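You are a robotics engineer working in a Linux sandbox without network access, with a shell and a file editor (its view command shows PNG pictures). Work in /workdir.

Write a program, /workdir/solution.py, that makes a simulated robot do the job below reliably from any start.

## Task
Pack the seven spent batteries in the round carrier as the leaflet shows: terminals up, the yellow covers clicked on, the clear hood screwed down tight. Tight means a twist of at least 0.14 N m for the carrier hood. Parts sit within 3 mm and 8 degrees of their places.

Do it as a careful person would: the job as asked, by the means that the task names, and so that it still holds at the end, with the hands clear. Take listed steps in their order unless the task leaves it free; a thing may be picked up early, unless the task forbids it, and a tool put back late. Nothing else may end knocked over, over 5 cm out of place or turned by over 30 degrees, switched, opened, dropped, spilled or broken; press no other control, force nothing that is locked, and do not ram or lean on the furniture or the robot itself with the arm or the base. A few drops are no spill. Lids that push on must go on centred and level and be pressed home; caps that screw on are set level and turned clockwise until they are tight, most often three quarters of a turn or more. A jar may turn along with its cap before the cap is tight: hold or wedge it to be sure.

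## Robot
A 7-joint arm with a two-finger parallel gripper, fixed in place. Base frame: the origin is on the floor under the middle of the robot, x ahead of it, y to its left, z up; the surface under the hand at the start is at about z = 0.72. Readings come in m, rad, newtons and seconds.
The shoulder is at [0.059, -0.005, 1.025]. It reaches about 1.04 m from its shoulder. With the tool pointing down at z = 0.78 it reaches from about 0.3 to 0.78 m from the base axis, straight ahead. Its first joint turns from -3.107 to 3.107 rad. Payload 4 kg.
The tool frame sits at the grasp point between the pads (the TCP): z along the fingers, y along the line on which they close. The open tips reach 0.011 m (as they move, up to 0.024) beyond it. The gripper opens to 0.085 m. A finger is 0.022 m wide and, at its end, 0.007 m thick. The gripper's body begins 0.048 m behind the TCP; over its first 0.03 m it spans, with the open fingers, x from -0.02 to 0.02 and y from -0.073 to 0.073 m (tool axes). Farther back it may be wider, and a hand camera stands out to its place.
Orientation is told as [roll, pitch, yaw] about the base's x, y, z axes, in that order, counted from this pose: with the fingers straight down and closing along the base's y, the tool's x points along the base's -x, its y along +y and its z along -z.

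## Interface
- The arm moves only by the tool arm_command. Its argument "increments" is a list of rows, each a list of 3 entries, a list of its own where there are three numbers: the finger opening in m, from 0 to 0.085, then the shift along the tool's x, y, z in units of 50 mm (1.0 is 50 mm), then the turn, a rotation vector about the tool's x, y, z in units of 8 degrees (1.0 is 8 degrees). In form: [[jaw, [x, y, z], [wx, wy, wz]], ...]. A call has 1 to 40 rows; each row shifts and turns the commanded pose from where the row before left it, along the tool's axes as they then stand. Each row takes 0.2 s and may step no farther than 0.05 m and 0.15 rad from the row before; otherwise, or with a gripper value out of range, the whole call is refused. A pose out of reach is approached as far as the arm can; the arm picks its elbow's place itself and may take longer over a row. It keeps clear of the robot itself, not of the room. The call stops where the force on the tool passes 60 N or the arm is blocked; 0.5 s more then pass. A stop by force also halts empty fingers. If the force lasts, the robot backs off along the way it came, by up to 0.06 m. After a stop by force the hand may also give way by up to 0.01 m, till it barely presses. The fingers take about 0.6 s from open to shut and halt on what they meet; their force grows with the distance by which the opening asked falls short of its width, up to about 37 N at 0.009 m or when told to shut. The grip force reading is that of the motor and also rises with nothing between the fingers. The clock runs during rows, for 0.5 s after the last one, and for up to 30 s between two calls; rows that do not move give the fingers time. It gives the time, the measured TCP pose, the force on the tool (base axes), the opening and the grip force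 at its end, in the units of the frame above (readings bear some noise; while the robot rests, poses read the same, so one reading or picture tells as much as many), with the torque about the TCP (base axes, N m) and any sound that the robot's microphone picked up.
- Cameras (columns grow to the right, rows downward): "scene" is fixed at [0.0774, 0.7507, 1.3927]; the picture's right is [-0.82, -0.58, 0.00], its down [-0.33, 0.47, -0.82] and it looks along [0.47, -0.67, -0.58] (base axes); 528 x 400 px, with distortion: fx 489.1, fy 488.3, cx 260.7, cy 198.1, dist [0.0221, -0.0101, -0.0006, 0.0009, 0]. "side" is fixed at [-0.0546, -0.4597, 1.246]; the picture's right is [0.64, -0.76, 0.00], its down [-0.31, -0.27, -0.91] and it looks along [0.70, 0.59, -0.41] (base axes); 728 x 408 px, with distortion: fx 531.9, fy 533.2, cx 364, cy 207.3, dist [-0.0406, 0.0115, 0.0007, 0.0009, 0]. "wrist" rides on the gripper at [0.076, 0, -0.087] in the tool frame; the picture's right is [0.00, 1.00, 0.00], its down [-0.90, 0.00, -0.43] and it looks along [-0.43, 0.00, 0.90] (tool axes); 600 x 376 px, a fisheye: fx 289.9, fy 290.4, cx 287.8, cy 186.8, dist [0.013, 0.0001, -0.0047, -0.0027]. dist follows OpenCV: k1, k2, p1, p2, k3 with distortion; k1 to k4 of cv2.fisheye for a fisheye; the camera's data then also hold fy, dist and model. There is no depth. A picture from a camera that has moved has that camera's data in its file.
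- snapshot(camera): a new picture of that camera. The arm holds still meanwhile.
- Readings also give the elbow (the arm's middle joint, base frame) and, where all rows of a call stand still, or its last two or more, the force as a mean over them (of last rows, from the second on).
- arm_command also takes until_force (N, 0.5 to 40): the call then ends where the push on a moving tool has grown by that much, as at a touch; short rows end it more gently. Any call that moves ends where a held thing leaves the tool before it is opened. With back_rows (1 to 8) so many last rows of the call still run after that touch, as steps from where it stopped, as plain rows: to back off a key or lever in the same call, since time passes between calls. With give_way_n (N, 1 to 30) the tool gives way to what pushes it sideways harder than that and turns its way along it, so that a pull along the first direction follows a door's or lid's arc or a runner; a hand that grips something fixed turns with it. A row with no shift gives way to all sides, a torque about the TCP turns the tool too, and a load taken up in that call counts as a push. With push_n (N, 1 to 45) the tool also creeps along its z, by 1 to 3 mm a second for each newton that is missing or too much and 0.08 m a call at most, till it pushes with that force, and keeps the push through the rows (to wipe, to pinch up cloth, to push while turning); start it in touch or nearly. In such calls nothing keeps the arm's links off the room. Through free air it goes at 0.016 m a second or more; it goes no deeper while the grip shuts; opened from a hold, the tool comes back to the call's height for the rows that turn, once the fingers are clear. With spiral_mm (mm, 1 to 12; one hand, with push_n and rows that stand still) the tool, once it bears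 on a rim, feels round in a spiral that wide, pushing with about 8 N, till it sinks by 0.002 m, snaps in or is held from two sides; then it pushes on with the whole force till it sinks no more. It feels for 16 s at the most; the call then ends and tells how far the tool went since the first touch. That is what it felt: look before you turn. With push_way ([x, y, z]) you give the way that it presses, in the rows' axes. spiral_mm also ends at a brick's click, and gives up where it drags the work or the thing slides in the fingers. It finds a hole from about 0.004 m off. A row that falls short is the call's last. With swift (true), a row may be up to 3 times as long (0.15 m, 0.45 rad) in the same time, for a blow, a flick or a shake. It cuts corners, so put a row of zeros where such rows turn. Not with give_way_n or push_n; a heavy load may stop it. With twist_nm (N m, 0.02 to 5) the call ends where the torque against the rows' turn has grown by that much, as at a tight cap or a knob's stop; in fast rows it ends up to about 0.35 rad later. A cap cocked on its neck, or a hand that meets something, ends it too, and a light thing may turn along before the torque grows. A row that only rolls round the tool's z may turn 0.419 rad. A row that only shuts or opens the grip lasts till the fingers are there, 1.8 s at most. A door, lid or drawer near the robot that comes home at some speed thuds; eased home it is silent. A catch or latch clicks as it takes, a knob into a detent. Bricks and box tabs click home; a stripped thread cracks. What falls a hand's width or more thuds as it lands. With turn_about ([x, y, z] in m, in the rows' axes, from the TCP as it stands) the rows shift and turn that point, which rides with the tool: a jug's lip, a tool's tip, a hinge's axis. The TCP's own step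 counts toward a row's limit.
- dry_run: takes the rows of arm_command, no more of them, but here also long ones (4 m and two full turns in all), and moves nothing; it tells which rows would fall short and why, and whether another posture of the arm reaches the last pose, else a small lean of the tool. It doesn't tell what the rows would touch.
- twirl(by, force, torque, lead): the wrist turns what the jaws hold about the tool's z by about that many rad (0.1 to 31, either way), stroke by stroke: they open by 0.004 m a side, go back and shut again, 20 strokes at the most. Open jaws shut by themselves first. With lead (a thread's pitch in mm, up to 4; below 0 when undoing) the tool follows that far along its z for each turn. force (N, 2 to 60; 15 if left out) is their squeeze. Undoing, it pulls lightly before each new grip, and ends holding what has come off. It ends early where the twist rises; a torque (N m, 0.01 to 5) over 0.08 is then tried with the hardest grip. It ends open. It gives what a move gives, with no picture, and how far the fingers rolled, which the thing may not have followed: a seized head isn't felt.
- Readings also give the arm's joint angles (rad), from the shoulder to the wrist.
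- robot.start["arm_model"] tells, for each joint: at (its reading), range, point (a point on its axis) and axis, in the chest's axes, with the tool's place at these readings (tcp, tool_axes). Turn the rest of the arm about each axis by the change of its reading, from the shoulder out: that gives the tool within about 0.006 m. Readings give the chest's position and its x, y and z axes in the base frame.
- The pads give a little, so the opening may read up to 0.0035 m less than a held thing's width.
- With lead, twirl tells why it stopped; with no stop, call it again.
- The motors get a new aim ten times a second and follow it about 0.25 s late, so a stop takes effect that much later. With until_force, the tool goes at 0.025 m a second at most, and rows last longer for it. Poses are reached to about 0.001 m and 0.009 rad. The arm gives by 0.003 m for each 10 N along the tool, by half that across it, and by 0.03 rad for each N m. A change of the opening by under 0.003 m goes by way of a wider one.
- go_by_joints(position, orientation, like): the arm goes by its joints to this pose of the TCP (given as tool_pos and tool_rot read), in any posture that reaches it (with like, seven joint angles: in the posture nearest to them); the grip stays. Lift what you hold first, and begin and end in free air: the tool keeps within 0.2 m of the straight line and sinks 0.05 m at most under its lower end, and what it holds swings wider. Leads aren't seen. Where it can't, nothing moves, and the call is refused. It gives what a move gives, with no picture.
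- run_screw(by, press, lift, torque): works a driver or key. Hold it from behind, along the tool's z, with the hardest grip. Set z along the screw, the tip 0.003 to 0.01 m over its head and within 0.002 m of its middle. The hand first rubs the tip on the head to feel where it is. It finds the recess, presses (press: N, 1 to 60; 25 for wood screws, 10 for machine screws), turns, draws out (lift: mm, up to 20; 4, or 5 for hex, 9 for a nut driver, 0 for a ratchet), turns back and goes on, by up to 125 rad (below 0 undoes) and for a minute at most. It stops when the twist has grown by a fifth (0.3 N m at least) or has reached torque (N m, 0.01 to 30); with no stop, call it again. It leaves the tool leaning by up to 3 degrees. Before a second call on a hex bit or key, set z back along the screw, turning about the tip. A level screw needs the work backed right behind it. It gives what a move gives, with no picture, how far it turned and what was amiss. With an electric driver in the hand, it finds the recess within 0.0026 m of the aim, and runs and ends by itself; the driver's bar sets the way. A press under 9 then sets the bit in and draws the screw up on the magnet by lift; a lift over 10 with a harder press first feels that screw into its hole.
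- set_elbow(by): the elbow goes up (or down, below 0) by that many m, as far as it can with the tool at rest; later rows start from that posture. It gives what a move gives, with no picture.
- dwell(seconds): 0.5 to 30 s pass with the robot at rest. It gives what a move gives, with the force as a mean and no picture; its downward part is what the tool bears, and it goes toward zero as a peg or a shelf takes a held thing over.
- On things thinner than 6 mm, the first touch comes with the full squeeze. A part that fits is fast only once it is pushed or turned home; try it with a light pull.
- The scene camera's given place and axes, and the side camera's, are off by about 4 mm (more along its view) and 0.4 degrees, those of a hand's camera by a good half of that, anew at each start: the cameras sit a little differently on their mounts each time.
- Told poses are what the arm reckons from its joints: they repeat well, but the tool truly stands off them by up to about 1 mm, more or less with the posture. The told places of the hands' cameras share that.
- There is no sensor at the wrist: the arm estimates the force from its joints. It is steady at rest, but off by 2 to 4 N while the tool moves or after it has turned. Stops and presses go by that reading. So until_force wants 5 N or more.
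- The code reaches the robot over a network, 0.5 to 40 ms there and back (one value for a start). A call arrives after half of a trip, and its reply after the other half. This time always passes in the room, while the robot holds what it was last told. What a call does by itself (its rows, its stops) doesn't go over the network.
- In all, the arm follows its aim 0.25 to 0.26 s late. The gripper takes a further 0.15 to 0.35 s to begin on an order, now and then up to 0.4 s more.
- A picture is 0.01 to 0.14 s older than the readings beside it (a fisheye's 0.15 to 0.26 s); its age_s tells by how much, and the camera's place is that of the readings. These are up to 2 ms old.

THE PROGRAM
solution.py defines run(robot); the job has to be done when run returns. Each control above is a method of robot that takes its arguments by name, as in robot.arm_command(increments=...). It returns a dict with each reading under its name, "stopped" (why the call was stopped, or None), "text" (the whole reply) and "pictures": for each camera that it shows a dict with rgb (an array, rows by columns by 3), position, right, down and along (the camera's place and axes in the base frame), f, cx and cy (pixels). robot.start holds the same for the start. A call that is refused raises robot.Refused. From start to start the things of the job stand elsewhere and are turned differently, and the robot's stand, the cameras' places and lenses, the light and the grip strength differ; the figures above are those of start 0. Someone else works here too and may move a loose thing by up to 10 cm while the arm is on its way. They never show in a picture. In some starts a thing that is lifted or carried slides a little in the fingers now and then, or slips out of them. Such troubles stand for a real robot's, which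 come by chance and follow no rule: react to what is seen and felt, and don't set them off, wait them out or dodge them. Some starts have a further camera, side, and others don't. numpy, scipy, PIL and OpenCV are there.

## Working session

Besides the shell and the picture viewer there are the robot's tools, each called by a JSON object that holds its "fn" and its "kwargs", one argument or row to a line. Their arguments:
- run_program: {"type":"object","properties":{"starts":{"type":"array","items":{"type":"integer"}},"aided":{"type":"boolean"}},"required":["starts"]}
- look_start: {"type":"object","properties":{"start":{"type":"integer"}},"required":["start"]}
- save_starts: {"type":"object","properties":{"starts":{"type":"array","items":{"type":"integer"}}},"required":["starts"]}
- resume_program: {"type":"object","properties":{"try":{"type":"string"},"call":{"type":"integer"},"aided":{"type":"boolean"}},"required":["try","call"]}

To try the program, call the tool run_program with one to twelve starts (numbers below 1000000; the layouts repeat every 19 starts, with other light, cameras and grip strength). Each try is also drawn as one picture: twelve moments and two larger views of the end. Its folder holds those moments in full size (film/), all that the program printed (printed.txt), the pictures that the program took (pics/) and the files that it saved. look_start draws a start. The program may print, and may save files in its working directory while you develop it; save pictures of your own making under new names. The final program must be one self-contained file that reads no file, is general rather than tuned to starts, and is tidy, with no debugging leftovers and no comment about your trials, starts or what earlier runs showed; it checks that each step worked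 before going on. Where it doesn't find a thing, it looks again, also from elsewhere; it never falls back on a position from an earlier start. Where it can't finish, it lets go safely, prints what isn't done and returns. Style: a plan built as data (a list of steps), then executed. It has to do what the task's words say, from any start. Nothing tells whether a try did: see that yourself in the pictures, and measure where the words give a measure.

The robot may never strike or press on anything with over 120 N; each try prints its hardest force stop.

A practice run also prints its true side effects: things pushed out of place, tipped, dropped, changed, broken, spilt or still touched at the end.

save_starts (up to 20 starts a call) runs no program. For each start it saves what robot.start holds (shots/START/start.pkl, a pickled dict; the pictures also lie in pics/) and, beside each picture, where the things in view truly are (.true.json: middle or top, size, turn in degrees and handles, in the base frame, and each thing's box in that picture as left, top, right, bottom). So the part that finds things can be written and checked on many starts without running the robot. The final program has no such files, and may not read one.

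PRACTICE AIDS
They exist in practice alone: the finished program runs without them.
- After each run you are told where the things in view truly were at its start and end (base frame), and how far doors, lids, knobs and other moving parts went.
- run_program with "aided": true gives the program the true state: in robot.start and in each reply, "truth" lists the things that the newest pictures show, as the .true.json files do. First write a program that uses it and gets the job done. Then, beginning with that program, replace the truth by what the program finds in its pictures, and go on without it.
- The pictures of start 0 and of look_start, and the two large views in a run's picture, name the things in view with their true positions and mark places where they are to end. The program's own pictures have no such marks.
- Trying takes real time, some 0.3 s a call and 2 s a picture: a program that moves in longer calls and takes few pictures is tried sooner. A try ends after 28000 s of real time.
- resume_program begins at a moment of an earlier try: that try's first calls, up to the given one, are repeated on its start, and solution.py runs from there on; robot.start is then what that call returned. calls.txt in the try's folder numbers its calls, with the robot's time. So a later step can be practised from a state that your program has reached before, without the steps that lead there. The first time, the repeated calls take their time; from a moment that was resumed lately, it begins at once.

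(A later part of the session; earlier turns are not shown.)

```bash
cd /workdir/dev; cat m4_find.py m5_arm.py
```

```text
# ---------------------------------------------------------------- finding things

# The colours by which parts are sought, round by round; in poor light one may pass for another.
SOUGHT_BY = ({"hood": RED, "cover": YELLOW, "medium": GREEN}, {"large": BLUE, "block": BLACK},
             {"large": BLACK, "medium": BLACK, "block": BLUE})
NEEDED = {"large": 2, "medium": 2, "block": 3, "cover": 3, "hood": 1}
SPARE = {"large": 4, "medium": 2, "block": 6, "cover": 1, "hood": 1}     # further places worth a try
GOOD_MATCH = {"large": 0.42, "medium": 0.42, "block": 0.5, "cover": 0.5, "hood": 0.45, "carrier": 0.42}
UPRIGHT, OVERTURNED, ON_SIDE, ON_END = np.eye(3), FLIP, spin(0, np.pi / 2), spin(1, np.pi / 2)
WAYS_TO_REST = {
    "large": (UPRIGHT, ON_SIDE, OVERTURNED),
    "medium": (UPRIGHT, ON_SIDE, OVERTURNED),
    "block": (UPRIGHT, ON_SIDE, ON_END, OVERTURNED),
    "cover": (UPRIGHT, ON_SIDE, ON_END),
    "hood": (UPRIGHT,),
}
PERCHES = (0.0, 0.02, 0.04, 0.06)   # heights at which a part may have come to rest on the carrier


@dataclass(eq=False)
class Part:
    kind: str
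    frame: np.ndarray
    quality: float = 0.0
    sights: list = field(default_factory=list)      # the views, with masks, that show it where it is
    place: tuple = None                             # (kind, socket), once it is packed

    @property
    def solids(self):
        return part_solids(self.kind, self.frame)


def peaks(image, least, count, spacing):
    """The cells of an image's highest peaks."""
    image, found = image.copy(), []
    while len(found) < count and image.max() > least:
        found.append(np.unravel_index(image.argmax(), image.shape))
        cv2.circle(image, (int(found[-1][1]), int(found[-1][0])), spacing, -1.0, -1)
    return found


def spot_carrier(view):
    """Find the ring of red sockets anywhere on the bench; gives the pose and how well it matches."""
    step = 0.003
    plane = np.stack(np.broadcast_arrays(np.arange(-0.1, 1, step)[:, None], np.arange(-0.7, 0.7, step),
                                         BENCH_Z + BOARD[2] + 0.02), -1)
    pixels = view.project(plane)
    seen = np.float32(sample(view.clear, pixels))
    red = seen * view.likeness(pixels, np.array(RED), 0)
    radius = np.hypot(*np.mgrid[-40:41, -40:41]) * step

    def ring(inner, outer):
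        kernel = np.float32((radius >= inner) & (radius < outer))
        return cv2.filter2D(red, -1, kernel) / (cv2.filter2D(seen, -1, kernel) + 0.2 * kernel.sum())

    match, found = Match("carrier", [(view, view.clear)]), []
    for cell in peaks(ring(0.038, 0.076) - ring(0, 0.03) - 2 * ring(0.085, 0.12), 0.02, 3, 20):
        seeds = pose(plane[cell] - 0.02 * UP, spin(2, np.radians(np.arange(0, 360, 5))))
        for index in np.argsort(-match.score(seeds, 0))[:6]:
            found.append(match.refine(seeds[index], (0.005, 0.005, 0.002, 0, 0, 0.05)))
    return max(((frame, match.quality(frame)) for frame in found), key=lambda pair: pair[1], default=(None, 0.0))


def spot_board(view, carrier):
    """Find the board under the carrier, and take a first colour balance from it."""
    mask = view.without(carrier_solids(carrier))
    ring = view.project(apply(carrier, np.column_stack([polygon(DISC_RADIUS + 0.009, 120), np.zeros(120)])))
    view.camera.gain = WOOD_RGB / np.median(sample(view.rgb, ring)[sample(mask, ring) > 0], 0)
    match = Match("board", [(view, mask)])
    seeds = pose(carrier[:3, 3], spin(2, np.arctan2(carrier[1, 3], carrier[0, 3]) + np.radians(np.arange(-75, 76, 2.5))))
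    return match.refine(seeds[match.score(seeds, 0).argmax()], (0.004, 0.004, 0, 0, 0, 0.03))


class Scene:
    """What is known of the bench: the board, the carrier and the parts."""

    def __init__(self, carrier, board):
        self.carrier, self.board, self.parts = carrier, board, []

    def loose(self, *kinds):
        return [part for part in self.parts if part.place is None and part.kind in (kinds or NEEDED)]

    def packed(self, kind, socket=None):
        return next((part for part in self.parts if part.place == (kind, socket)), None)

    def seat(self, kind, socket=None):
        """The pose in which a part belongs."""
        if kind == "hood":
            return shifted(self.carrier, (FLOOR_Z + HOOD_DROP) * UP)
        if kind == "cover":
            rise = SIZE["block"][2] / 2 + COVER_TOP - SIZE["cover"][2] / 2
            return self.packed("block", socket).frame @ pose(rise * UP)
        return self.carrier @ socket_frame(socket) @ pose(SIZE[kind][2] / 2 * UP)

    def move_carrier(self, frame):
        for part in self.parts:
            if part.place:
                part.frame = frame @ inverse(self.carrier) @ part.frame
        self.carrier = frame

    def missing(self):
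        counts = {kind: count - sum(part.kind == kind for part in self.parts) for kind, count in NEEDED.items()}
        return {kind: count for kind, count in counts.items() if count > 0}

    def things(self, *but):
        return [solid for part in self.parts if part not in but for solid in part.solids]

    def obstacles(self, *but):
        return backdrop_solids(self.board) + carrier_solids(self.carrier)[1:] + self.things(*but)

    def floors(self):
        return ground_solids(self.board) + carrier_solids(self.carrier)[:1]

    def ground(self, points):
        """The height of the bench, the board or the carrier's disc under each point."""
        local = np.abs((points - self.board[:3, 3]) @ self.board[:3, :2])
        height = self.board[2, 3] - BOARD[2] * (local > np.array(BOARD[:2]) / 2 - 0.002).any(-1)
        on_disc = np.linalg.norm((points - self.carrier[:3, 3])[..., :2], axis=-1) < DISC_RADIUS - 0.002
        return np.where(on_disc, self.carrier[2, 3] + 0.008, height)

    def rested(self, kind, frames):
        """The poses, raised or lowered till the part stands on the ground."""
        points = apply(frames, SHAPES[kind].points)
        return shifted(frames, (self.ground(points) - points[..., 2]).max(-1)[..., None] * UP)

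    def settle_board(self, carrier, views):
        """Take over the calibrated carrier, fit the board at its height and balance the colours by the wood."""
        self.carrier = carrier
        sights = [(view, view.without(carrier_solids(carrier))) for view in views]
        seed = shifted(self.board, (carrier - self.board)[2, 3] * UP)
        self.board = Match("board", sights).refine(seed, (0.01, 0.01, 0, 0, 0, 0.02))
        points = apply(self.board, grid(np.linspace(-0.09, 0.09, 10), np.linspace(-0.29, 0.29, 30), [0]))
        wood = [sample(view.rgb, view.project(points))[sample(mask, view.project(points)) > 0] for view, mask in sights]
        views[0].camera.gain = WOOD_RGB / np.median(np.vstack(wood), 0)

    def on_carrier(self, frame, reach=DISC_RADIUS):
        return length((frame - self.carrier)[:2, 3]) < reach

    def carrier_match(self, views):
        """A match of the carrier's sockets or, if the hood is over them, of what is packed into it."""
        knobs = [part.solids[-1] for part in self.parts if part.kind == "hood" and self.on_carrier(part.frame, 0.03)]
        covers = knobs or [part.solids[-1] for part in self.parts]
        return Match("packed" if knobs else "carrier", [(view, view.without(covers)) for view in views])

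    def carrier_in(self, view):
        """Whether the view is close and free enough to show the carrier well."""
        return view.distance(self.carrier) < 0.33 and Match("carrier", [(view, view.clear)]).shown(self.carrier) > 0.8

    def track_carrier(self, view):
        """Follow small moves of the carrier; False if the view does not show it there."""
        match = self.carrier_match([view])
        frame = match.refine(self.carrier, (0.002, 0.002, 0.0007, 0, 0, 0.02), stiffness=0.002)
        seen = match.prominence(frame) > 6 if match.kind == "packed" else match.quality(frame) > GOOD_MATCH["carrier"]
        if seen:
            self.move_carrier(frame)
        return bool(seen)

    def find_carrier(self, views):
        """Find the carrier afresh, and which way round it stands; False if the views do not show it."""
        rough, quality = max(map(spot_carrier, views), key=lambda pair: pair[1], default=(None, 0.0))
        if not quality:
            return False
        rough, found = shifted(rough, (self.carrier - rough)[2, 3] * UP), []
        for index in range(len(SOCKETS)):
            before = self.carrier
            self.move_carrier(turned(rough, 2 * np.pi * index / len(SOCKETS)))
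            match = self.carrier_match(views)
            frame = match.refine(self.carrier, (0.004, 0.004, 0.002, 0, 0, 0.03), (0, 0, 1, 1, 1))
            found.append((match.quality(frame), frame))
            self.move_carrier(before)
        quality, frame = max(found, key=lambda pair: pair[0])
        if quality > GOOD_MATCH["carrier"]:
            self.move_carrier(frame)
        return quality > GOOD_MATCH["carrier"]

    def track_knob(self, hood, view):
        """Follow the hood on its thread; False if the view does not show it there."""
        match = Match("hood", [(view, view.clear)])
        seeds = turned(hood.frame, np.radians(np.arange(-20, 21, 5)))
        frame = match.refine(seeds[match.score(seeds, 0).argmax()], (0.0015, 0.0015, 0.001, 0, 0, 0.08), stiffness=0.002)
        if match.quality(frame) < GOOD_MATCH["hood"]:
            return False
        hood.frame = frame
        return True

    def take_seat(self, part, socket, view):
        """Count a part as packed if the view shows it in its seat."""
        seat = self.seat(part.kind, socket)
        if part.kind == "hood":
            seat = shifted(turned(seat, heading(part.frame) - heading(seat)), THREAD_TRAVEL * UP)
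        match = self.match(part.kind, seat, [view], [part])
        if match is None:
            return False
        frame = match.refine(seat, (0.0007, 0.0007, 0.0004, 0.01, 0.01, 0.02), (1, 1, 2, 2), stiffness=0.01)
        if match.quality(frame) < 0.8 * GOOD_MATCH[part.kind]:
            return False
        part.frame, part.place = seat, (part.kind, socket)
        return True

    def match(self, kind, frame, views, but=(), most=4):
        """A match of the kind against the views that show the place best."""
        others = self.things(*but) + carrier_solids(self.carrier)[1:]
        sights = []
        for view in views:
            mask = view.without([solid for solid in others if view.distance(solid.frame) < view.distance(frame)])
            sights.append((Match(kind, [(view, mask)]).shown(frame) ** 2 / view.distance(frame), view, mask))
        sights = sorted((sight for sight in sights if sight[0] > 0.4), key=lambda sight: -sight[0])[:most]
        return Match(kind, [sight[1:] for sight in sights]) if sights else None

    def locate(self, match, near, trust=0.0):
        """Fit a part that stands, lies or leans near a pose; trust favours the way in which that pose points."""
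        kind, found = match.kind, []
        aloft = self.on_carrier(near, DISC_RADIUS + SIZE[kind][0] / 2 - 0.01)
        heights = np.append(PERCHES, (near - self.rested(kind, near))[2, 3]) if aloft else np.zeros(1)

        def search(seeds, spread, turn_spread, **options):
            seeds = shifted(self.rested(kind, seeds)[:, None], heights[:, None] * UP).reshape(-1, 4, 4)
            frame = match.refine(seeds[match.score(seeds, 0).argmax()], (spread, spread, 0.003 * aloft, *turn_spread),
                                 settle=None if aloft else partial(self.rested, kind), **options)
            doubt = 0.03 * (tilt(frame) > 1e-4) + 0.005 * bool(turn_spread[0])
            found.append((match.merit(frame) - doubt + trust * (frame[:3, 2] @ near[:3, 2] > 0.7), doubt, frame))
            found.sort(key=lambda entry: -entry[0])

        def search_resting(way, centre, reach):
            spins = kind not in CELLS or way is ON_SIDE
            options = grid(*[(-reach, 0, reach)] * 2, [0], np.radians(np.arange(0, 360, 20)) if spins else [0])
            search(pose(centre + options[:, :3], spin(2, options[:, 3]) @ way), 0.5 * reach, (0, 0, 0.15 * spins))

        for way in WAYS_TO_REST[kind]:
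            search_resting(way, near[:3, 3], 0.008)
        for way in WAYS_TO_REST[kind][:2]:
            search_resting(way, found[0][2][:3, 3], 0.004)
        lean = 0.07 if kind == "hood" and not aloft else 0.3
        for seed in found[0][2], near if tilt(near) else found[-1 if kind == "hood" else 2][2]:
            moves = RANDOM.normal(size=(150, 6)) * [0.002, 0.002, 0, lean, lean, 0.5 * lean]
            moves[0] = 0
            search(pose(seed[:3, 3] + moves[:, :3], turn(moves[:, 3:]) @ seed[:3, :3]), 0.002,
                   (0.5 * lean, 0.5 * lean, 0.12), stages=(0, 0, 1, 1, 1, 1, 2, 2, 2, 2))
        if kind != "hood":
            search(found[0][2][None] @ pose(rotation=FLIP), 0.0015, (0, 0, 0.03), stages=(1, 1, 1, 2, 2))
        _, doubt, frame = found[0]
        return Part(kind, frame, match.quality(frame) - doubt, match.sights)

    def sharpen(self, part, view):
        """Fit a loose part anew with the help of a close view; False if the view does not show it there."""
        close = self.match(part.kind, part.frame, [view], [part])
        if close is None:
            return False
        found = self.locate(Match(part.kind, close.sights + part.sights[:3]), part.frame, 0.04)
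        frame = close.refine(found.frame, (0.001, 0.001, 0, 0, 0, 0.03), (1, 1, 2, 2, 2), stiffness=0.005)
        if close.quality(frame) < 0.9 * GOOD_MATCH[part.kind]:
            return False
        part.frame, part.sights = frame, found.sights
        return True

    def gone(self, view):
        """The loose parts that the view ought to show, but does not."""
        parts = []
        for part in self.loose():
            match = view.distance(part.frame) < 0.36 and self.match(part.kind, part.frame, [view], [part])
            if match and match.shown(part.frame) > 0.8:
                frame = match.refine(part.frame, (0.002, 0.002, 0, 0, 0, 0.03), (0, 1, 1))
                if match.quality(frame) < 0.6 * GOOD_MATCH[part.kind]:
                    parts.append(part)
        return parts

    def candidates(self, kind, colour, views, count):
        """Places at which the views agree on the colour."""
        step = 0.004
        plane = apply(self.board, np.stack(np.broadcast_arrays(
            np.arange(BENCH_FRONT + 0.005, LEAFLET_BACK - 0.02, step)[:, None], np.arange(*WORK_AREA_Y, step), 0.0), -1))
        plane[..., 2] = self.ground(plane) + (HOOD_DROP if kind == "hood" else 0.010)
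        covers = self.things() + [leaflet_solid(self.board)]
        covers += carrier_solids(self.carrier) if colour in (BLACK, BLUE, RED) else []
        total, weight = 0.0, 4.0
        for view in views:
            pixels = view.project(plane)
            share = sample(view.without(covers), pixels) / ((plane - view.told[:3, 3]) ** 2).sum(-1)
            total, weight = total + share * view.likeness(pixels, np.array(colour), 1), weight + share
        support = cv2.GaussianBlur(total / weight, (0, 0), 1.5)
        sides = [np.minimum(np.roll(support, shift, (0, 1)), np.roll(support, np.negative(shift), (0, 1)))
                 for shift in ((10, 0), (7, 7), (0, 10), (-7, 7))]
        support -= np.max(sides, 0)
        return [pose(plane[cell]) for cell in peaks(support, 0.07, count, 6)]

    def candidates_on_carrier(self, kind, views, count):
        """The best of very many poses on the carrier, where colours alone tell little."""
        match = self.match(kind, shifted(self.carrier, 0.03 * UP), views)
        if match is None:
            return []
        match = Match(kind, [(view, view.without(self.things())) for view, _ in match.sights])
        steps = np.arange(-0.084, 0.085, 0.012)
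        spots = grid(steps, steps, PERCHES[:3])
        spots = spots[length(spots[:, :2]) < DISC_RADIUS]
        poses, scores = [], []
        for way, angle in itertools.product(WAYS_TO_REST[kind], np.radians(np.arange(0, 180, 30))):
            if kind not in ROUND or way is ON_SIDE or not angle:
                poses += list(shifted(self.rested(kind, pose(self.carrier[:3, 3], spin(2, angle) @ way)), spots))
                scores += list(match.score(np.array(poses[-len(spots):]), 0))
        chosen = []
        for index in np.argsort(scores)[::-1]:
            if len(chosen) < count and all(gap(poses[index], other) > 0.02 for other in chosen):
                chosen.append(poses[index])
        return chosen

    def add_parts(self, places, views):
        """Fit parts at some places, each with its kind, and take over those that match well."""
        matches = [(self.match(kind, near, views), near) for kind, near in places]
        found = [self.locate(match, near) for match, near in matches if match]
        for part in sorted(found, key=lambda part: GOOD_MATCH[part.kind] - part.quality):
            apart = clearance(0.6 * SHAPES[part.kind].points, part.frame, self.things()) > 0 or part.kind == "hood"
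            match = self.match(part.kind, part.frame, views)
            if apart and match and part.kind in self.missing():
                part.quality *= min(1.0, 0.65 + 0.15 * sum(
                    Match(part.kind, [sight]).shown(part.frame) for sight in match.sights))
                if part.quality > GOOD_MATCH[part.kind]:
                    self.parts.append(part)

    def find_parts(self, views, fallen=False):
        """Look in the views for the parts whose places are not known; fallen ones may lie on the carrier."""
        for colours in SOUGHT_BY:
            self.add_parts([(kind, self.rested(kind, near)) for kind, count in self.missing().items() if kind in colours
                            for near in self.candidates(kind, colours[kind], views, count + SPARE[kind])], views)
        if fallen:
            self.add_parts([(kind, near) for kind in self.missing()
                            for near in self.candidates_on_carrier(kind, views, 4)], views)


# ---------------------------------------------------------------- moving the arm

TOOL_ZERO = np.diag([-1.0, 1.0, -1.0])
CAMERA_AT, CAMERA_AIM = np.array([0.076, 0.0, -0.087]), np.radians(19)
ROW_SHIFT, ROW_TURN = 0.05, np.radians(8)
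# Ways round things, the best first: how far to lift the hand, to draw it in, and to keep it clear.
DETOURS = sorted(grid((0, 0.015, 0.03, 0.05, 0.075, 0.1, 0.15, 0.22, 0.3), (0, 0.07, 0.14), (0.014, 0.005)),
                 key=lambda detour: detour @ [1, 0.4, -30])


def line(start, end, step=0.04, turn_step=0.13):
    """Evenly spaced poses from start, which is left out, to end."""
    swing = turn_vector(start[:3, :3].T @ end[:3, :3])
    count = int(max(1, np.ceil(gap(start, end) / step), np.ceil(np.linalg.norm(swing) / turn_step)))
    shares = np.arange(1, count + 1)[:, None] / count
    return pose(start[:3, 3] + shares * (end - start)[:3, 3], start[:3, :3] @ turn(shares * swing))


def view_poses(target, options):
    """Tool poses that look at the target, for rows of camera heading, slant and distance."""
    camera_heading, slant, distance = options.T
    rotation = pointing_down(camera_heading, CAMERA_AIM - slant)
    seen_at = CAMERA_AT + distance[:, None] * [-np.sin(CAMERA_AIM), 0, np.cos(CAMERA_AIM)]
    return pose(target - (rotation @ seen_at[..., None])[..., 0], rotation)


class Arm:
    """The robot's controls in terms of poses."""

    def __init__(self, robot):
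        self.robot, self.kinematics = robot, Kinematics(robot.start)
        self.jaw, self.camera = OPEN, Camera()
        self.snaps = 0              # how many have been heard
        self.read(robot.start)

    def read(self, reply):
        self.tool = pose(reply["tool_pos"], Rotation.from_euler("xyz", reply["tool_rot"]).as_matrix() @ TOOL_ZERO)
        self.joints, self.width = np.array(reply["joint angles"]), reply["grip_width"]
        self.force, self.torque = np.array(reply["wrist_force"]), np.array(reply["wrist_torque"])
        self.stopped = reply.get("stopped") or ""
        self.snaps += any(line.startswith("heard") and "snap" in line for line in reply.get("text", "").splitlines())

    def follow(self, poses, rest=0, **guards):
        """Go through the poses, a row each, and then stand still for so many rows."""
        frames = np.array([self.tool, *poses])
        frames = np.concatenate([frames, np.repeat(frames[-1:], rest, 0)])
        rows = [[self.jaw, (step[:3, 3] / ROW_SHIFT).tolist(), (turn_vector(step[:3, :3]) / ROW_TURN).tolist()]
                for step in inverse(frames[:-1]) @ frames[1:]]
        for first in range(0, len(rows), 40):
            self.read(self.robot.arm_command(increments=rows[first:first + 40], **guards))
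            if self.stopped:
                break

    def move(self, *goals, step=0.04, rest=0, **guards):
        legs = [line(start, end, step) for start, end in zip((self.tool,) + goals, goals)]
        self.follow(np.concatenate(legs), rest, **guards)

    def grip(self, opening, **guards):
        self.jaw = float(np.clip(opening, SHUT, OPEN))
        self.follow([], 1, **guards)

    def roll(self, angle, step, **guards):
        """Turn the tool about its own axis, clockwise from above if positive; tells how far it went."""
        start, count = self.tool, int(np.ceil(abs(angle) / step))
        self.follow(turned(start, np.linspace(0, angle, count + 1)[1:]), **guards)
        return wrap(heading(inverse(start) @ self.tool) - angle / 2) + angle / 2

    def wait(self, seconds):
        self.read(self.robot.dwell(seconds=seconds))

    def swing(self, goal, posture, path):
        """Go by the joints into the posture or, if the arm will not, along the path that they would take."""
        angles = Rotation.from_matrix(goal[:3, :3] @ TOOL_ZERO).as_euler("xyz")
        try:
            self.read(self.robot.go_by_joints(position=goal[:3, 3].tolist(), orientation=angles.tolist(),
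                                              like=posture.tolist()))
        except self.robot.Refused:
            self.move(*path[1:], goal)

    def route(self, goal, solids, unseen, points):
        """The lowest clear way to the goal: two corners, and the posture and path of a swing between them."""
        kinematics = self.kinematics
        ends = np.array([self.tool, goal])
        leeway = clearance(points, ends, solids) - 0.0015
        for lift, pull, margin in DETOURS:
            corners = kinematics.drawn_in(ends, ends[:, 2, 3].min() + lift, pull)
            postures, costs = kinematics.best(corners, self.joints)
            if np.isinf(costs[1]):
                continue
            start = kinematics.nearest(corners[0], self.joints) if gap(corners[0], self.tool) > 0.03 else self.joints
            straight = np.abs(postures[1] - start).max() < 1.1 and max(abs(start[6]), abs(postures[1, 6])) < 2.8
            if straight:
                middle = line(corners[0], corners[1], 0.012, 0.08)
            else:
                shares = np.linspace(0, 1, 8 + int(14 * np.abs(postures[1] - start).max()))[:, None]
                middle = kinematics.forward(start + shares * (postures[1] - start))
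                middle = shifted(middle, (1 - shares) * (corners[0] - middle[0])[:3, 3])
            legs = [(middle, solids + unseen, margin)] + [(line(end, corner, 0.012), solids, min(least, margin))
                                                          for end, corner, least in zip(ends, corners, leeway)]
            if all(clearance(points, leg, things).min() >= least for leg, things, least in legs):
                return corners, None if straight else (postures[1], middle)
        raise Trouble("there is no clear way for the hand")

    def travel(self, goal, solids, unseen, points):
        """Go to the goal and come to rest there, keeping the points clear of the solids and over the unseen."""
        (first, second), swing = self.route(goal, solids, unseen, points)
        if swing is None:
            way = [corner for corner, end in ((first, self.tool), (second, goal)) if gap(corner, end) > 0.002]
            self.move(*way, goal, rest=2)
            return
        if gap(first, self.tool) > 0.002:
            self.move(first)
        if not self.stopped:
            self.swing(second, *swing)
        if not self.stopped:
            self.move(goal, rest=2)

    def look(self):
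        reply = self.robot.snapshot(camera="wrist")
        return View(reply["pictures"]["wrist"], self.tool, self.width, self.camera)
```

```bash
cd /workdir/dev; cat m6_plan.py
```

```text
# ---------------------------------------------------------------- choosing grasps and places

GRIP = {kind: size[1] for kind, size in SIZE.items()} | {"hood": KNOB_FLATS}
HOVER = {"large": 0.074, "medium": 0.074, "block": 0.074, "cover": 0.037, "hood": 0.104}    # over the seat
PINCH = {"large": 0.008, "medium": 0.010, "block": 0.008, "cover": 0.003, "hood": 0.003}    # over the middle
# With their costs: how far the tips reach past the pinch, and how far from the part the fingers come in.
BITES = ((0.008, 0.0), (0.005, 0.3), (0.002, 0.9), (-0.001, 2.0), (-0.006, 5.0))
FINGER_GAPS = ((0.009, 0.0), (0.005, 0.8), (0.003, 3.0))
RELEASE = 0.008                     # how much the fingers open to let go
LEAD_IN = 0.035                     # the straight, guarded end of the way to a grasp
STEEPEST = np.radians(78)
SKEWS = np.radians([0, -15, 15, -30, 30, -45, 45])
REST_WAYS = spin(1, np.radians([0, 90, -90, 180]))  # upright, lying or overturned, with the fingers at its sides
REST_COSTS = np.array([0, 6, 6, 14])

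# hold is the part's pose in the tool frame; span is its width as the fingers come in; detours counts
# how often, at most, it must be put down and gripped anew before it can be packed.
Grasp = namedtuple("Grasp", "tool hold width span opening detours cost", defaults=[None] * 6 + [np.inf])


def squared(hold):
    """The turn about a held part's axis that puts the line on which the fingers close along y."""
    return pose(rotation=spin(2, np.arctan2(hold[1, 0], hold[1, 1])))


@lru_cache(None)
def ways_to_hold(kind):
    """Tool poses in a part's frame, and for each the width gripped, the detours and the cost."""
    count = {"large": 24, "medium": 24, "hood": 8}.get(kind, 4)
    headings = (np.arange(count) + 0.5 * (kind == "hood")) * 2 * np.pi / count
    around, pitch, bite = grid(headings, np.radians(np.arange(-165, 181, 15)), range(len(BITES))).T
    bite, cost = np.array(BITES)[bite.astype(int)].T
    lengthwise = (np.abs(np.sin(pitch)) < 0.3) & (kind in SOCKETS)
    cost[~lengthwise & (bite < (0 if kind in ROUND else -0.003))] = np.inf
    across = (np.abs(np.cos(around)) > 0.5) | (kind in ROUND)
    width, depth = np.where(across, GRIP[kind], SIZE[kind][0]), np.where(across, *SIZE[kind][:2])
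    rotation = pointing_down(0, pitch)
    pinch = np.where(np.abs(pitch) < 2.7, PINCH[kind], -PINCH[kind])[:, None] * UP
    square = pose(pinch - rotation[..., 2] * (tip_reach(width) - bite)[:, None], rotation)

    def can_rest(way, height):
        tools = pose(rotation=way) @ square
        lowest = (tools[:, 2, :3] @ hand_points(GRIP[kind]).T).min(1) + tools[:, 2, 3]
        return (tools[:, 2, 2] < -np.cos(STEEPEST)) & (lowest + height > 0.0017)

    if kind == "hood":
        detours = np.where(can_rest(UPRIGHT, KNOB_HEIGHT / 2), 0, np.inf)
    else:
        detours = np.select([across & (np.abs(pitch) < 0.01), can_rest(UPRIGHT, SIZE[kind][2] / 2),
                             can_rest(REST_WAYS[1], depth / 2) | can_rest(REST_WAYS[2], depth / 2)], [0, 1, 2], 4)
    steepness = np.abs(pitch) if kind == "hood" else np.maximum(np.abs(pitch) - 0.8, 0) * (detours == 1)
    return pose(rotation=spin(2, around)) @ square, width, detours, cost + 3.5 * detours + 2 * steepness


def choose_grasp(scene, part, arm):
    """The best way to grip a loose part, if any. Fingers that come in askew turn the part as they close."""
    holds, widths, detours, costs = ways_to_hold(part.kind)
    skews = SKEWS[:1] if part.kind in ROUND and tilt(part.frame) < 1 else SKEWS
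    tools = pose(part.frame[:3, 3], spin(2, skews) @ part.frame[:3, :3])[:, None] @ holds
    skew, way = np.nonzero(np.isfinite(costs) & (tools[..., 2, 2] < -np.cos(STEEPEST)))
    tools = tools[skew, way]
    awkward = np.maximum(*(arm.kinematics.best(backed_off(tools, back), arm.joints)[1] for back in (0, LEAD_IN)))
    costs = (costs[way] + 0.5 * awkward + 0.5 * np.arccos(np.minimum(-tools[:, 2, 2], 1)) ** 2
             + (skew > 0) * (4 + 4 * np.abs(skews[skew])))
    floors, obstacles = scene.floors() + part.solids[:-1], scene.obstacles(part)
    best = Grasp()
    for index in np.argsort(costs):
        if costs[index] >= best.cost:
            break
        tool, width = tools[index], widths[way[index]]
        span = 2 * np.abs(apply(inverse(tool), part.solids[-1].outline)[:, 1]).max() if skew[index] else width
        under = clearance(hand_points(width), tool, floors)
        for finger_gap, extra in FINGER_GAPS if under > 0.0012 else ():
            opening = round(min(span + 2 * finger_gap, OPEN), 3)
            low = min(under, clearance(hand_points(opening), tool, floors))
            side = clearance(hand_points(opening), backed_off(tool, (0, 0.015, LEAD_IN)), obstacles).min()
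            total = costs[index] + extra + 250 * max(0.008 - side, 0) + 10 * (side < 0.002) + 400 * max(0.003 - low, 0)
            if low > 0.0012 and side > 0.001 and total < best.cost:
                best = Grasp(tool, inverse(holds[way[index]]), width, span, opening, detours[way[index]], total)
    return best


def handiest(scene, part, grasp, arm, rests, costs, lift, room):
    """Of some poses for the held part, the best one in which the hand can let go of it, or None."""
    tools = rests @ inverse(grasp.hold)
    costs = costs + 0.5 * np.maximum(*(arm.kinematics.best(shifted(tools, rise * UP), arm.joints)[1]
                                       for rise in (0, lift)))
    costs[tools[:, 2, 2] > -np.cos(STEEPEST + 0.1)] = np.inf
    floors, obstacles = scene.floors(), scene.obstacles(part)
    best, least = None, np.inf
    for index in np.argsort(costs):
        if costs[index] >= least:
            break
        side = clearance(hand_points(grasp.width + RELEASE), tools[index], obstacles)
        total = costs[index] + 2 * max(1 - side / room, 0)
        if total < least and side > 0.001 and clearance(hand_points(grasp.width), tools[index], floors) > 0.0003:
            best, least = rests[index], total
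    return best


def choose_way_round(scene, part, grasp, arm, seat):
    """How the held part is best turned in its seat, as a pose in the seat's frame, or None."""
    angles = np.radians(np.arange(0, 360, 15 if part.kind in ROUND else 180))
    rests = turned(seat, angles) @ squared(grasp.hold)
    best = handiest(scene, part, grasp, arm, rests, 0.5 * np.sin(angles) ** 2, HOVER[part.kind], 0.007)
    return None if best is None else inverse(seat) @ best


def choose_rest(scene, part, grasp, arm):
    """A free place at which to put the held part down, upright if the hand allows, or None."""
    step = 0.02
    spots = grid(np.arange(BENCH_FRONT + 0.03, LEAFLET_BACK - 0.1, step), np.arange(-0.4, 0.41, step), [0])
    edge = (np.abs(spots[:, :2]) - np.array(BOARD[:2]) / 2).max(1)
    spots = apply(scene.board, spots)
    radius = max(SIZE[part.kind]) / 2
    room = clearance(np.array([(0, 0, 0.01), (0, 0, 0.06)]), pose(spots), scene.obstacles(part), 0.15) - radius
    reach = length((spots - arm.kinematics.shoulder)[:, :2])
    costs = (length(spots - part.frame[:3, 3]) * 3 + 0.8 * (edge > 0) + 40 * np.maximum(0.05 - room, 0)
             + 15 * np.maximum(np.abs(reach - 0.5) - 0.12, 0))
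    usable = np.flatnonzero((np.abs(edge) > min(radius, 0.05) + 0.005) & (room > 0.015))
    usable = usable[np.argsort(costs[usable])[:40]]
    spot, around, way = grid(usable, np.radians(np.arange(0, 360, 30)), range(len(REST_WAYS))).T
    spot, way = spot.astype(int), way.astype(int)
    rests = scene.rested(part.kind, pose(spots[spot], spin(2, around) @ REST_WAYS[way]) @ squared(grasp.hold))
    outwards = (rests[:, :3, 2] * unit(spots[spot] - arm.kinematics.shoulder)).sum(1)
    return handiest(scene, part, grasp, arm, rests, costs[spot] + REST_COSTS[way] + 2 * outwards, LEAD_IN, 0.025)
```

```bash
cd /workdir/dev; cat m7_job.py
```

```text
# ---------------------------------------------------------------- the job

# Looks at the bench: the place, from the carrier along the board's axes; the side on which the
# camera stands, from straight away from the robot; the view's slant and its distance.
LOOKS_BEFORE = ((0, 0.17, 140, 25, 0.33), (0, -0.12, 140, 30, 0.30), (0.04, -0.33, 135, 30, 0.28))
LOOKS_AT_CARRIER = ((0, 0, 100, 35, 0.22), (0, 0, 20, 12, 0.22), (0, 0, -70, 30, 0.22), (0, 0, -140, 14, 0.22))
LOOKS_AFTER = ((0, -0.12, -140, 30, 0.30), (0.06, -0.30, -125, 35, 0.28))
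LOOKS_NEARBY = ((0, 0, 125, 25, 0.27), (0, 0, 30, 15, 0.27), (0, 0, -110, 25, 0.27))
LOOKS_AFAR = ((0.05, 0.36, 120, 20, 0.33), (0.12, 0.3, 150, 35, 0.3), (0, 0.3, -120, 20, 0.33),
              (0.12, -0.3, -150, 35, 0.3), (0.03, -0.45, -90, 20, 0.33), (0.05, -0.42, 130, 25, 0.33))
ENTRY = {"large": 0.018, "medium": 0.018, "block": 0.018, "cover": 0.012, "hood": 0.012}    # depth of the fit
PUSH = {"large": 15, "medium": 15, "block": 15, "cover": 18, "hood": 8}                     # newtons
STAND_OFF = 0.075                   # the hand's distance from a grasp for the last look
KNOB_OPENING, KNOB_SQUEEZE = KNOB_FLATS + 0.018, KNOB_FLATS - 0.0065     # a grip too light to strip the thread
STROKE = 1.5 * np.pi
ATTEMPTS = 8

Step = namedtuple("Step", "name action done")


class Job:
    """The actions from which the plan is made; each checks its result and raises Trouble if it is bad."""

    def __init__(self, robot):
        self.arm = Arm(robot)
        self.first_view = View(robot.start["pictures"]["wrist"], self.arm.tool, self.arm.width, self.arm.camera)
        self.scene = self.held = self.grasp = None
        self.lost = []              # places at which parts went missing
        self.screwed = 0.0          # the angle by which the hood has been turned
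        self.knob_height = None     # before it was turned
        self.carrier_lost = self.carrier_refound = False
        self.surveyed = self.tight = self.clear = False

    # ------------------------------------------------------------ moving

    def hand(self):
        points = [hand_points(round(max(self.arm.jaw, self.arm.width), 3))]
        if self.held:
            points += [solid.surface(0.008) for solid in part_solids(self.held.kind, self.grasp.hold)]
        return np.vstack(points)

    def solids(self):
        return self.scene.floors() + self.scene.obstacles(self.held) if self.scene else []

    def unseen(self):
        """The space in which things may stand that have not been found."""
        if self.scene is None:
            return [box((0.2, 2), (-2, 2), (0, BENCH_Z + 0.2))]
        return [box((BENCH_FRONT, LEAFLET_BACK), WORK_AREA_Y, (0, 0.1), frame=self.scene.board)]

    def check(self, goal=None):
        """Make sure that the held part is still there, and that the hand has arrived."""
        arm, part = self.arm, self.held
        if part:
            part.frame = arm.tool @ self.grasp.hold
            if arm.width < min(SIZE[part.kind][1], self.grasp.width) - 0.006:
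                self.held = None
                self.lose(part)
                raise Trouble(f"the {part.kind} slipped out of the fingers")
        if goal is not None and gap(arm.tool, goal) > 0.005:
            raise Trouble(f"the hand did not get to its goal ({arm.stopped or 'out of reach'})")

    def go(self, goal, wary=False):
        wary = wary or (self.scene.missing() and gap(self.arm.tool, goal) > 0.06)
        self.arm.travel(goal, self.solids(), self.unseen() if wary else [], self.hand())
        self.check(goal)

    def rise(self, height):
        self.arm.move(self.arm.kinematics.drawn_in(shifted(self.arm.tool, height * UP)[None])[0], step=0.02, rest=1)
        self.check()

    # ------------------------------------------------------------ looking

    def look_at(self, target, side, slant, distance):
        """A view of the target from about the given side, or None if the arm cannot get one."""
        arm = self.arm
        changes = grid(np.radians([0, -15, 15, -30, 30, -50, 50]), np.radians([0, -10, 10, 20]), [0, 0.03, 0.06, 0.1])
        outwards = target - arm.kinematics.shoulder
        tools = view_poses(target, changes + [np.arctan2(outwards[1], outwards[0]) + side, slant, distance])
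        costs = 0.5 * arm.kinematics.best(tools, arm.joints)[1] + np.abs(changes) @ [1.5, 2, 10]
        for index in np.argsort(costs)[:np.isfinite(costs).sum()]:
            if clearance(self.hand(), tools[index], self.solids() + self.unseen()) > 0.02:
                self.go(tools[index], wary=True)
                return arm.look()
        return None

    def look_round(self, centre, looks, sense):
        if not self.held:
            self.arm.jaw = OPEN
        frame = pose(np.append(centre[:2], self.scene.board[2, 3] + 0.02), self.scene.board[:3, :3])
        views = [self.look_at(apply(frame, [(x, y, 0)])[0], sense * np.radians(side), np.radians(slant), distance)
                 for x, y, side, slant, distance in looks]
        return [view for view in views if view]

    def sense(self):
        """The side to begin a round of looks on, so that the wrist has to turn one way only."""
        return np.copysign(1, self.arm.joints[6])

    def find_board(self):
        """Find the carrier, from the first picture or from elsewhere, and the board round it."""
        others = (self.look_at(np.array([0.6, y, BENCH_Z]), 2.3 * self.sense(), 0.5, 0.42) for y in (0.1, 0.35, -0.2))
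        for view in filter(None, itertools.chain([self.first_view], others)):
            carrier, quality = spot_carrier(view)
            if quality > GOOD_MATCH["carrier"]:
                self.scene = Scene(carrier, spot_board(view, carrier))
                return
        raise Trouble("the carrier is not to be seen")

    def survey(self):
        """Calibrate the hand camera on the carrier and find all the parts."""
        if self.scene is None:
            self.find_board()
        scene, sense = self.scene, self.sense()
        before, close, after = (self.look_round(scene.carrier[:3, 3], looks, sense)
                                for looks in (LOOKS_BEFORE, LOOKS_AT_CARRIER, LOOKS_AFTER))
        if len(close) < 3 or not scene.find_carrier(close):
            self.find_carrier()
            raise Trouble("the carrier has moved")
        carrier, miss = calibrate(close, scene.carrier)
        if miss > 0.7:
            self.arm.camera.mount = np.eye(4)
            raise Trouble("the views of the carrier do not agree")
        views = before + close + after
        scene.settle_board(carrier, views)
        scene.find_parts(views)
        self.surveyed = True
        if scene.missing():
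            self.search()

    def find_carrier(self):
        for looks in LOOKS_NEARBY, LOOKS_BEFORE:
            if self.scene.find_carrier(self.look_round(self.scene.carrier[:3, 3], looks, self.sense())):
                self.carrier_lost, self.carrier_refound = False, True
                return
        raise Trouble("the carrier is not to be seen")

    def lose(self, part):
        self.scene.parts.remove(part)
        self.lost.append(part.frame[:3, 3])

    def review(self, view):
        """Notice what has been moved; True if nothing has."""
        gone = self.scene.gone(view)
        for part in gone:
            self.lose(part)
        if self.scene.carrier_in(view) and not self.scene.track_carrier(view):
            self.find_carrier()
            return False
        return not gone

    def search(self):
        """Look for the missing parts where they were lost, and then all over the bench."""
        scene, views = self.scene, []
        rounds = [(place, LOOKS_NEARBY) for place in self.lost[:2]]
        rounds += [(scene.board[:3, 3], looks) for looks in (LOOKS_BEFORE + LOOKS_AFTER, LOOKS_AFAR, LOOKS_AT_CARRIER)]
        for centre, looks in rounds:
            if not scene.missing():
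                break
            fresh = self.look_round(centre, looks, self.sense())
            for view in fresh:
                self.review(view)
            views += fresh
            scene.find_parts(views, fallen=any(scene.carrier_in(view) for view in fresh))
        self.lost = []

    # ------------------------------------------------------------ picking up and putting down

    def choose(self, kind):
        """The loose part of a kind that lies in the way on the carrier, or else is easiest to grip."""
        if self.lost or not self.scene.loose(kind):
            self.search()
        choices = [(part, choose_grasp(self.scene, part, self.arm)) for part in self.scene.loose(kind)]
        if not choices:
            raise Trouble(f"no loose {kind} is to be seen")
        part, grasp = min(choices, key=lambda choice: choice[1].cost - 20 * self.scene.on_carrier(choice[0].frame))
        if grasp.tool is None:
            self.lose(part)
            raise Trouble(f"the hand cannot get at the {kind}")
        return part, grasp

    def pick(self, kind):
        """Take a last look at a loose part of the kind, grip it and lift it."""
        arm, scene = self.arm, self.scene
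        part, grasp = self.choose(kind)
        arm.jaw = grasp.opening
        self.go(arm.kinematics.drawn_in(backed_off(grasp.tool, STAND_OFF)[None])[0])
        view = arm.look()
        if not scene.sharpen(part, view):
            self.lose(part)
            raise Trouble(f"the {kind} is no longer where it was seen")
        if not self.review(view):
            raise Trouble("something has been moved")
        grasp = choose_grasp(scene, part, arm)
        if grasp.tool is None:
            raise Trouble(f"the hand cannot get at the {kind}")
        arm.jaw = grasp.opening
        self.go(backed_off(grasp.tool, LEAD_IN))
        for _ in range(2):
            if gap(arm.tool, grasp.tool) > 0.002:
                arm.move(grasp.tool, step=0.005, rest=1, until_force=7)
        if gap(arm.tool, grasp.tool) < 0.004:
            arm.grip(SHUT)
        if arm.jaw > SHUT or not grasp.width - 0.003 < arm.width < grasp.span + 0.003:
            arm.grip(grasp.opening)
            arm.move(backed_off(grasp.tool, LEAD_IN))
            self.lose(part)
            raise Trouble(f"the fingers did not close on the {kind}")
        if arm.width > grasp.width + 0.002:
            grasp = grasp._replace(width=arm.width, detours=max(grasp.detours, 1))
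        stood_off = (inverse(grasp.tool) @ arm.tool)[:3, 3] * [1, 0, 1]
        self.held, self.grasp, part.sights = part, grasp._replace(hold=shifted(grasp.hold, -stood_off)), []
        self.rise(0.03)

    def offer(self, target, height):
        """Bring the held part over a target and see how it sits in the fingers."""
        self.go(self.arm.kinematics.drawn_in(shifted(target @ inverse(self.grasp.hold), height * UP)[None])[0])
        view = self.arm.look()
        self.grasp = self.grasp._replace(hold=fit_hold(self.held.kind, self.grasp.hold, view))
        self.check()
        return view

    def lower(self, goal, entry):
        """Line the tool up over the goal and go down till the part touches."""
        arm = self.arm
        arm.move(shifted(goal, (self.held.frame - goal @ self.grasp.hold)[2, 3] * UP))
        for _ in range(2):
            self.check()
            arm.move(shifted(goal, (entry + 0.005) * UP), step=0.005, rest=1, until_force=7)
        self.check()
        arm.move(shifted(goal, -0.008 * UP), step=0.003, until_force=6)
        self.check()

    def let_go(self, distance):
        part, arm = self.held, self.arm
        part.frame, self.held = arm.tool @ self.grasp.hold, None
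        arm.grip(arm.width + RELEASE)
        arm.move(backed_off(arm.tool, distance), step=0.015, rest=2)
        return part

    def put_down(self):
        """Put the held part on a free place, as nearly upright as the hand allows."""
        rest = choose_rest(self.scene, self.held, self.grasp, self.arm)
        if rest is None:
            raise Trouble(f"there is no place to put the {self.held.kind} down")
        self.offer(rest, LEAD_IN)
        goal = rest @ inverse(self.grasp.hold)
        self.lower(goal, 0.003)
        if (self.arm.tool - goal)[2, 3] > 0.004:
            self.arm.move(shifted(goal, -0.004 * UP), step=0.002, until_force=7)
            self.check()
        part = self.let_go(LEAD_IN)
        part.frame = self.scene.rested(part.kind, part.frame)

    def fetch(self, kind):
        """Get a part of the kind into the fingers so that it can be packed."""
        for _ in range(5):
            if not self.held:
                self.pick(kind)
            if not self.grasp.detours:
                return
            self.put_down()
        raise Trouble(f"the {kind} cannot be gripped from above")

    # ------------------------------------------------------------ packing

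    def press(self, force, **options):
        self.arm.follow([], 5, push_n=force, **options)
        self.check()

    def put_in(self, kind, socket):
        """Lower the held part into its seat; False if it stays on the rim."""
        arm, scene = self.arm, self.scene
        way = choose_way_round(scene, self.held, self.grasp, arm, scene.seat(kind, socket))
        if way is None:
            raise Trouble(f"the hand cannot get the {kind} to its seat")
        view = self.offer(scene.seat(kind, socket) @ way, HOVER[kind])
        if not scene.track_carrier(view) and not self.carrier_refound:
            self.carrier_lost = True
            if kind == "hood":
                raise Trouble("the carrier is not under the hood")
            self.find_carrier()
            return False
        goal = shifted(scene.seat(kind, socket) @ way @ inverse(self.grasp.hold), THREAD_TRAVEL * (kind == "hood") * UP)
        if clearance(hand_points(self.grasp.width), goal, scene.obstacles(self.held) + scene.floors()) < 0.001:
            raise Trouble(f"the {kind} does not sit well in the fingers")
        snaps = arm.snaps

        def home():
            return arm.snaps > snaps if kind == "cover" else (arm.tool - goal)[2, 3] < 0.4 * ENTRY[kind]

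        self.lower(goal, ENTRY[kind])
        if not home():
            self.press(PUSH[kind], spiral_mm=4)
        if home():
            self.press(PUSH[kind])
            return True
        self.rise(ENTRY[kind])
        return False

    def pack(self, kind, socket=None):
        """Put a battery into its socket, a cover onto its battery or the hood onto its thread."""
        if self.carrier_lost:
            self.find_carrier()
        self.fetch(kind)
        home = any(self.put_in(kind, socket) for _ in range(3))
        self.carrier_refound = False
        if not home:
            raise Trouble(f"the {kind} does not go into its seat")
        part = self.let_go(0.05)
        further = (self.look_at(part.frame[:3, 3], side * self.sense(), 0.5, 0.2) for side in (1.5, -1.5))
        for view in filter(None, itertools.chain([self.arm.look()], further)):
            self.scene.track_carrier(view)
            if self.scene.take_seat(part, socket, view):
                return
        self.lose(part)
        raise Trouble(f"the {kind} does not sit in its place")

    # ------------------------------------------------------------ the hood

    def knob_grasp(self, hood):
        """The level grasp on the knob's flats from which the wrist can turn a whole stroke."""
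        outwards = hood.frame[:3, 3] - self.arm.kinematics.shoulder
        wanted = np.arctan2(outwards[1], outwards[0]) + STROKE / 2
        nearest = wanted + wrap(8 * (heading(hood.frame) - wanted) + np.pi) / 8
        return pose(hood.frame[:3, 3] + (tip_reach(KNOB_FLATS) - 0.004) * UP, pointing_down(nearest))

    def grip_knob(self, hood):
        """Turn the open hand back, see where the knob is and grip it gently."""
        arm, tool = self.arm, self.knob_grasp(hood)
        arm.jaw = KNOB_OPENING
        if gap(arm.tool, tool) > 0.006:
            self.go(backed_off(tool, LEAD_IN))
            arm.move(tool, step=0.005, rest=2, until_force=7)
        else:
            outwards = tool[:3, 3] - arm.kinematics.shoulder
            now, then = wrap(heading(np.array([arm.tool, tool])) - np.arctan2(outwards[1], outwards[0]))
            arm.roll(now - then, 0.4)
            arm.move(tool, rest=2)
        self.check(tool)
        if not self.scene.track_knob(hood, arm.look()):
            self.lose(hood)
            raise Trouble("the hood's knob is not where it was")
        arm.move(self.knob_grasp(hood), rest=1)
        arm.grip(KNOB_SQUEEZE)
        if abs(arm.width - KNOB_FLATS) > 0.004:
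            raise Trouble("the fingers did not close on the knob")

    def screw_hood(self):
        """Turn the hood clockwise, stroke by stroke, pressing the carrier down so that it does not turn along.

        It is tight when the twist that the wrist reads drops by well over the asked amount as the fingers let go.
        """
        arm, hood = self.arm, self.scene.packed("hood")
        turns = 2 * np.pi * THREAD_TRAVEL / THREAD_PITCH
        while self.screwed < 1.6 * turns:
            self.grip_knob(hood)
            if not self.screwed:
                self.knob_height = hood.frame[2, 3]
            quick = np.clip(0.92 * turns - self.screwed, 0, STROKE)
            angle = arm.roll(quick, 0.4, push_n=6, twist_nm=0.5) if quick > 0.2 else 0.0
            if quick < STROKE:
                angle += arm.roll(STROKE - angle, 0.08, push_n=10, twist_nm=0.3)
            angle += arm.roll(0.06, 0.015, push_n=12)
            self.screwed += angle
            hood.frame = shifted(turned(hood.frame, -angle), -angle / (2 * np.pi) * THREAD_PITCH * UP)
            twist = arm.torque[2]
            arm.grip(KNOB_OPENING)
            self.tight = twist - arm.torque[2] > 2 * TIGHT
            if self.tight:
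                return
        self.screwed, hood.place = 0.0, None
        raise Trouble("the hood's thread does not take")

    def withdraw(self):
        """Lift the hand clear and see that the hood is down."""
        hood = self.scene.packed("hood")
        self.arm.move(backed_off(self.arm.tool, 0.03), step=0.015, rest=2)
        seen = self.scene.track_knob(hood, self.arm.look())
        if not seen or self.knob_height - hood.frame[2, 3] < 0.6 * THREAD_TRAVEL:
            self.tight = False
            raise Trouble("the hood is not down")
        self.rise(0.06)
        self.clear = True

    # ------------------------------------------------------------ working through the plan

    def recover(self):
        """After a failed attempt: empty the fingers and let whatever has dropped come to rest."""
        try:
            if self.held:
                self.put_down()
        except Trouble as trouble:
            print(f"Could not put the part down: {trouble}.")
        self.arm.wait(2.0)

    def give_up(self):
        """Set down what is still held, where it is, and lift the hand."""
        arm = self.arm
        if self.held:
            arm.move(pose(np.append(arm.tool[:2, 3], BENCH_Z), arm.tool[:3, :3]), step=0.01, until_force=6)
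            self.let_go(LEAD_IN)
        elif arm.jaw < arm.width:
            arm.grip(arm.width + RELEASE)
        arm.move(arm.kinematics.drawn_in(arm.tool[None], BENCH_Z + 0.22)[0])

    def execute(self, plan):
        """Always work on the first step that is not done, until all are or one has failed too often."""
        attempts = dict.fromkeys(plan, ATTEMPTS)
        while undone := [step for step in plan if not step.done()]:
            step = undone[0]
            if not attempts[step]:
                self.give_up()
                print("Not done: " + "; ".join(step.name for step in undone) + ".")
                return
            attempts[step] -= 1
            try:
                step.action()
            except Trouble as trouble:
                print(f"Could not {step.name} this time: {trouble}.")
                self.recover()
        print("The carrier is packed and its hood is tight.")


def make_plan(job):
    """The leaflet's steps, in its order."""
    def packing(name, kind, socket=None):
        return Step(name, partial(job.pack, kind, socket), lambda: job.surveyed and job.scene.packed(kind, socket))

    def sockets(kind):
        return [socket for socket, fits in enumerate(SOCKETS) if fits == kind]

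    return [
        Step("find the carrier and the parts", job.survey, lambda: job.surveyed),
        *[packing(f"put a {kind} battery into socket {socket + 1}", kind, socket)
          for kind in ("large", "medium", "block") for socket in sockets(kind)],
        *[packing(f"click a cover onto the battery in socket {socket + 1}", "cover", socket)
          for socket in sockets("block")],
        packing("set the hood on", "hood"),
        Step("screw the hood tight", job.screw_hood, lambda: job.tight),
        Step("take the hand away", job.withdraw, lambda: job.clear),
    ]


def run(robot):
    job = Job(robot)
    job.execute(make_plan(job))
```

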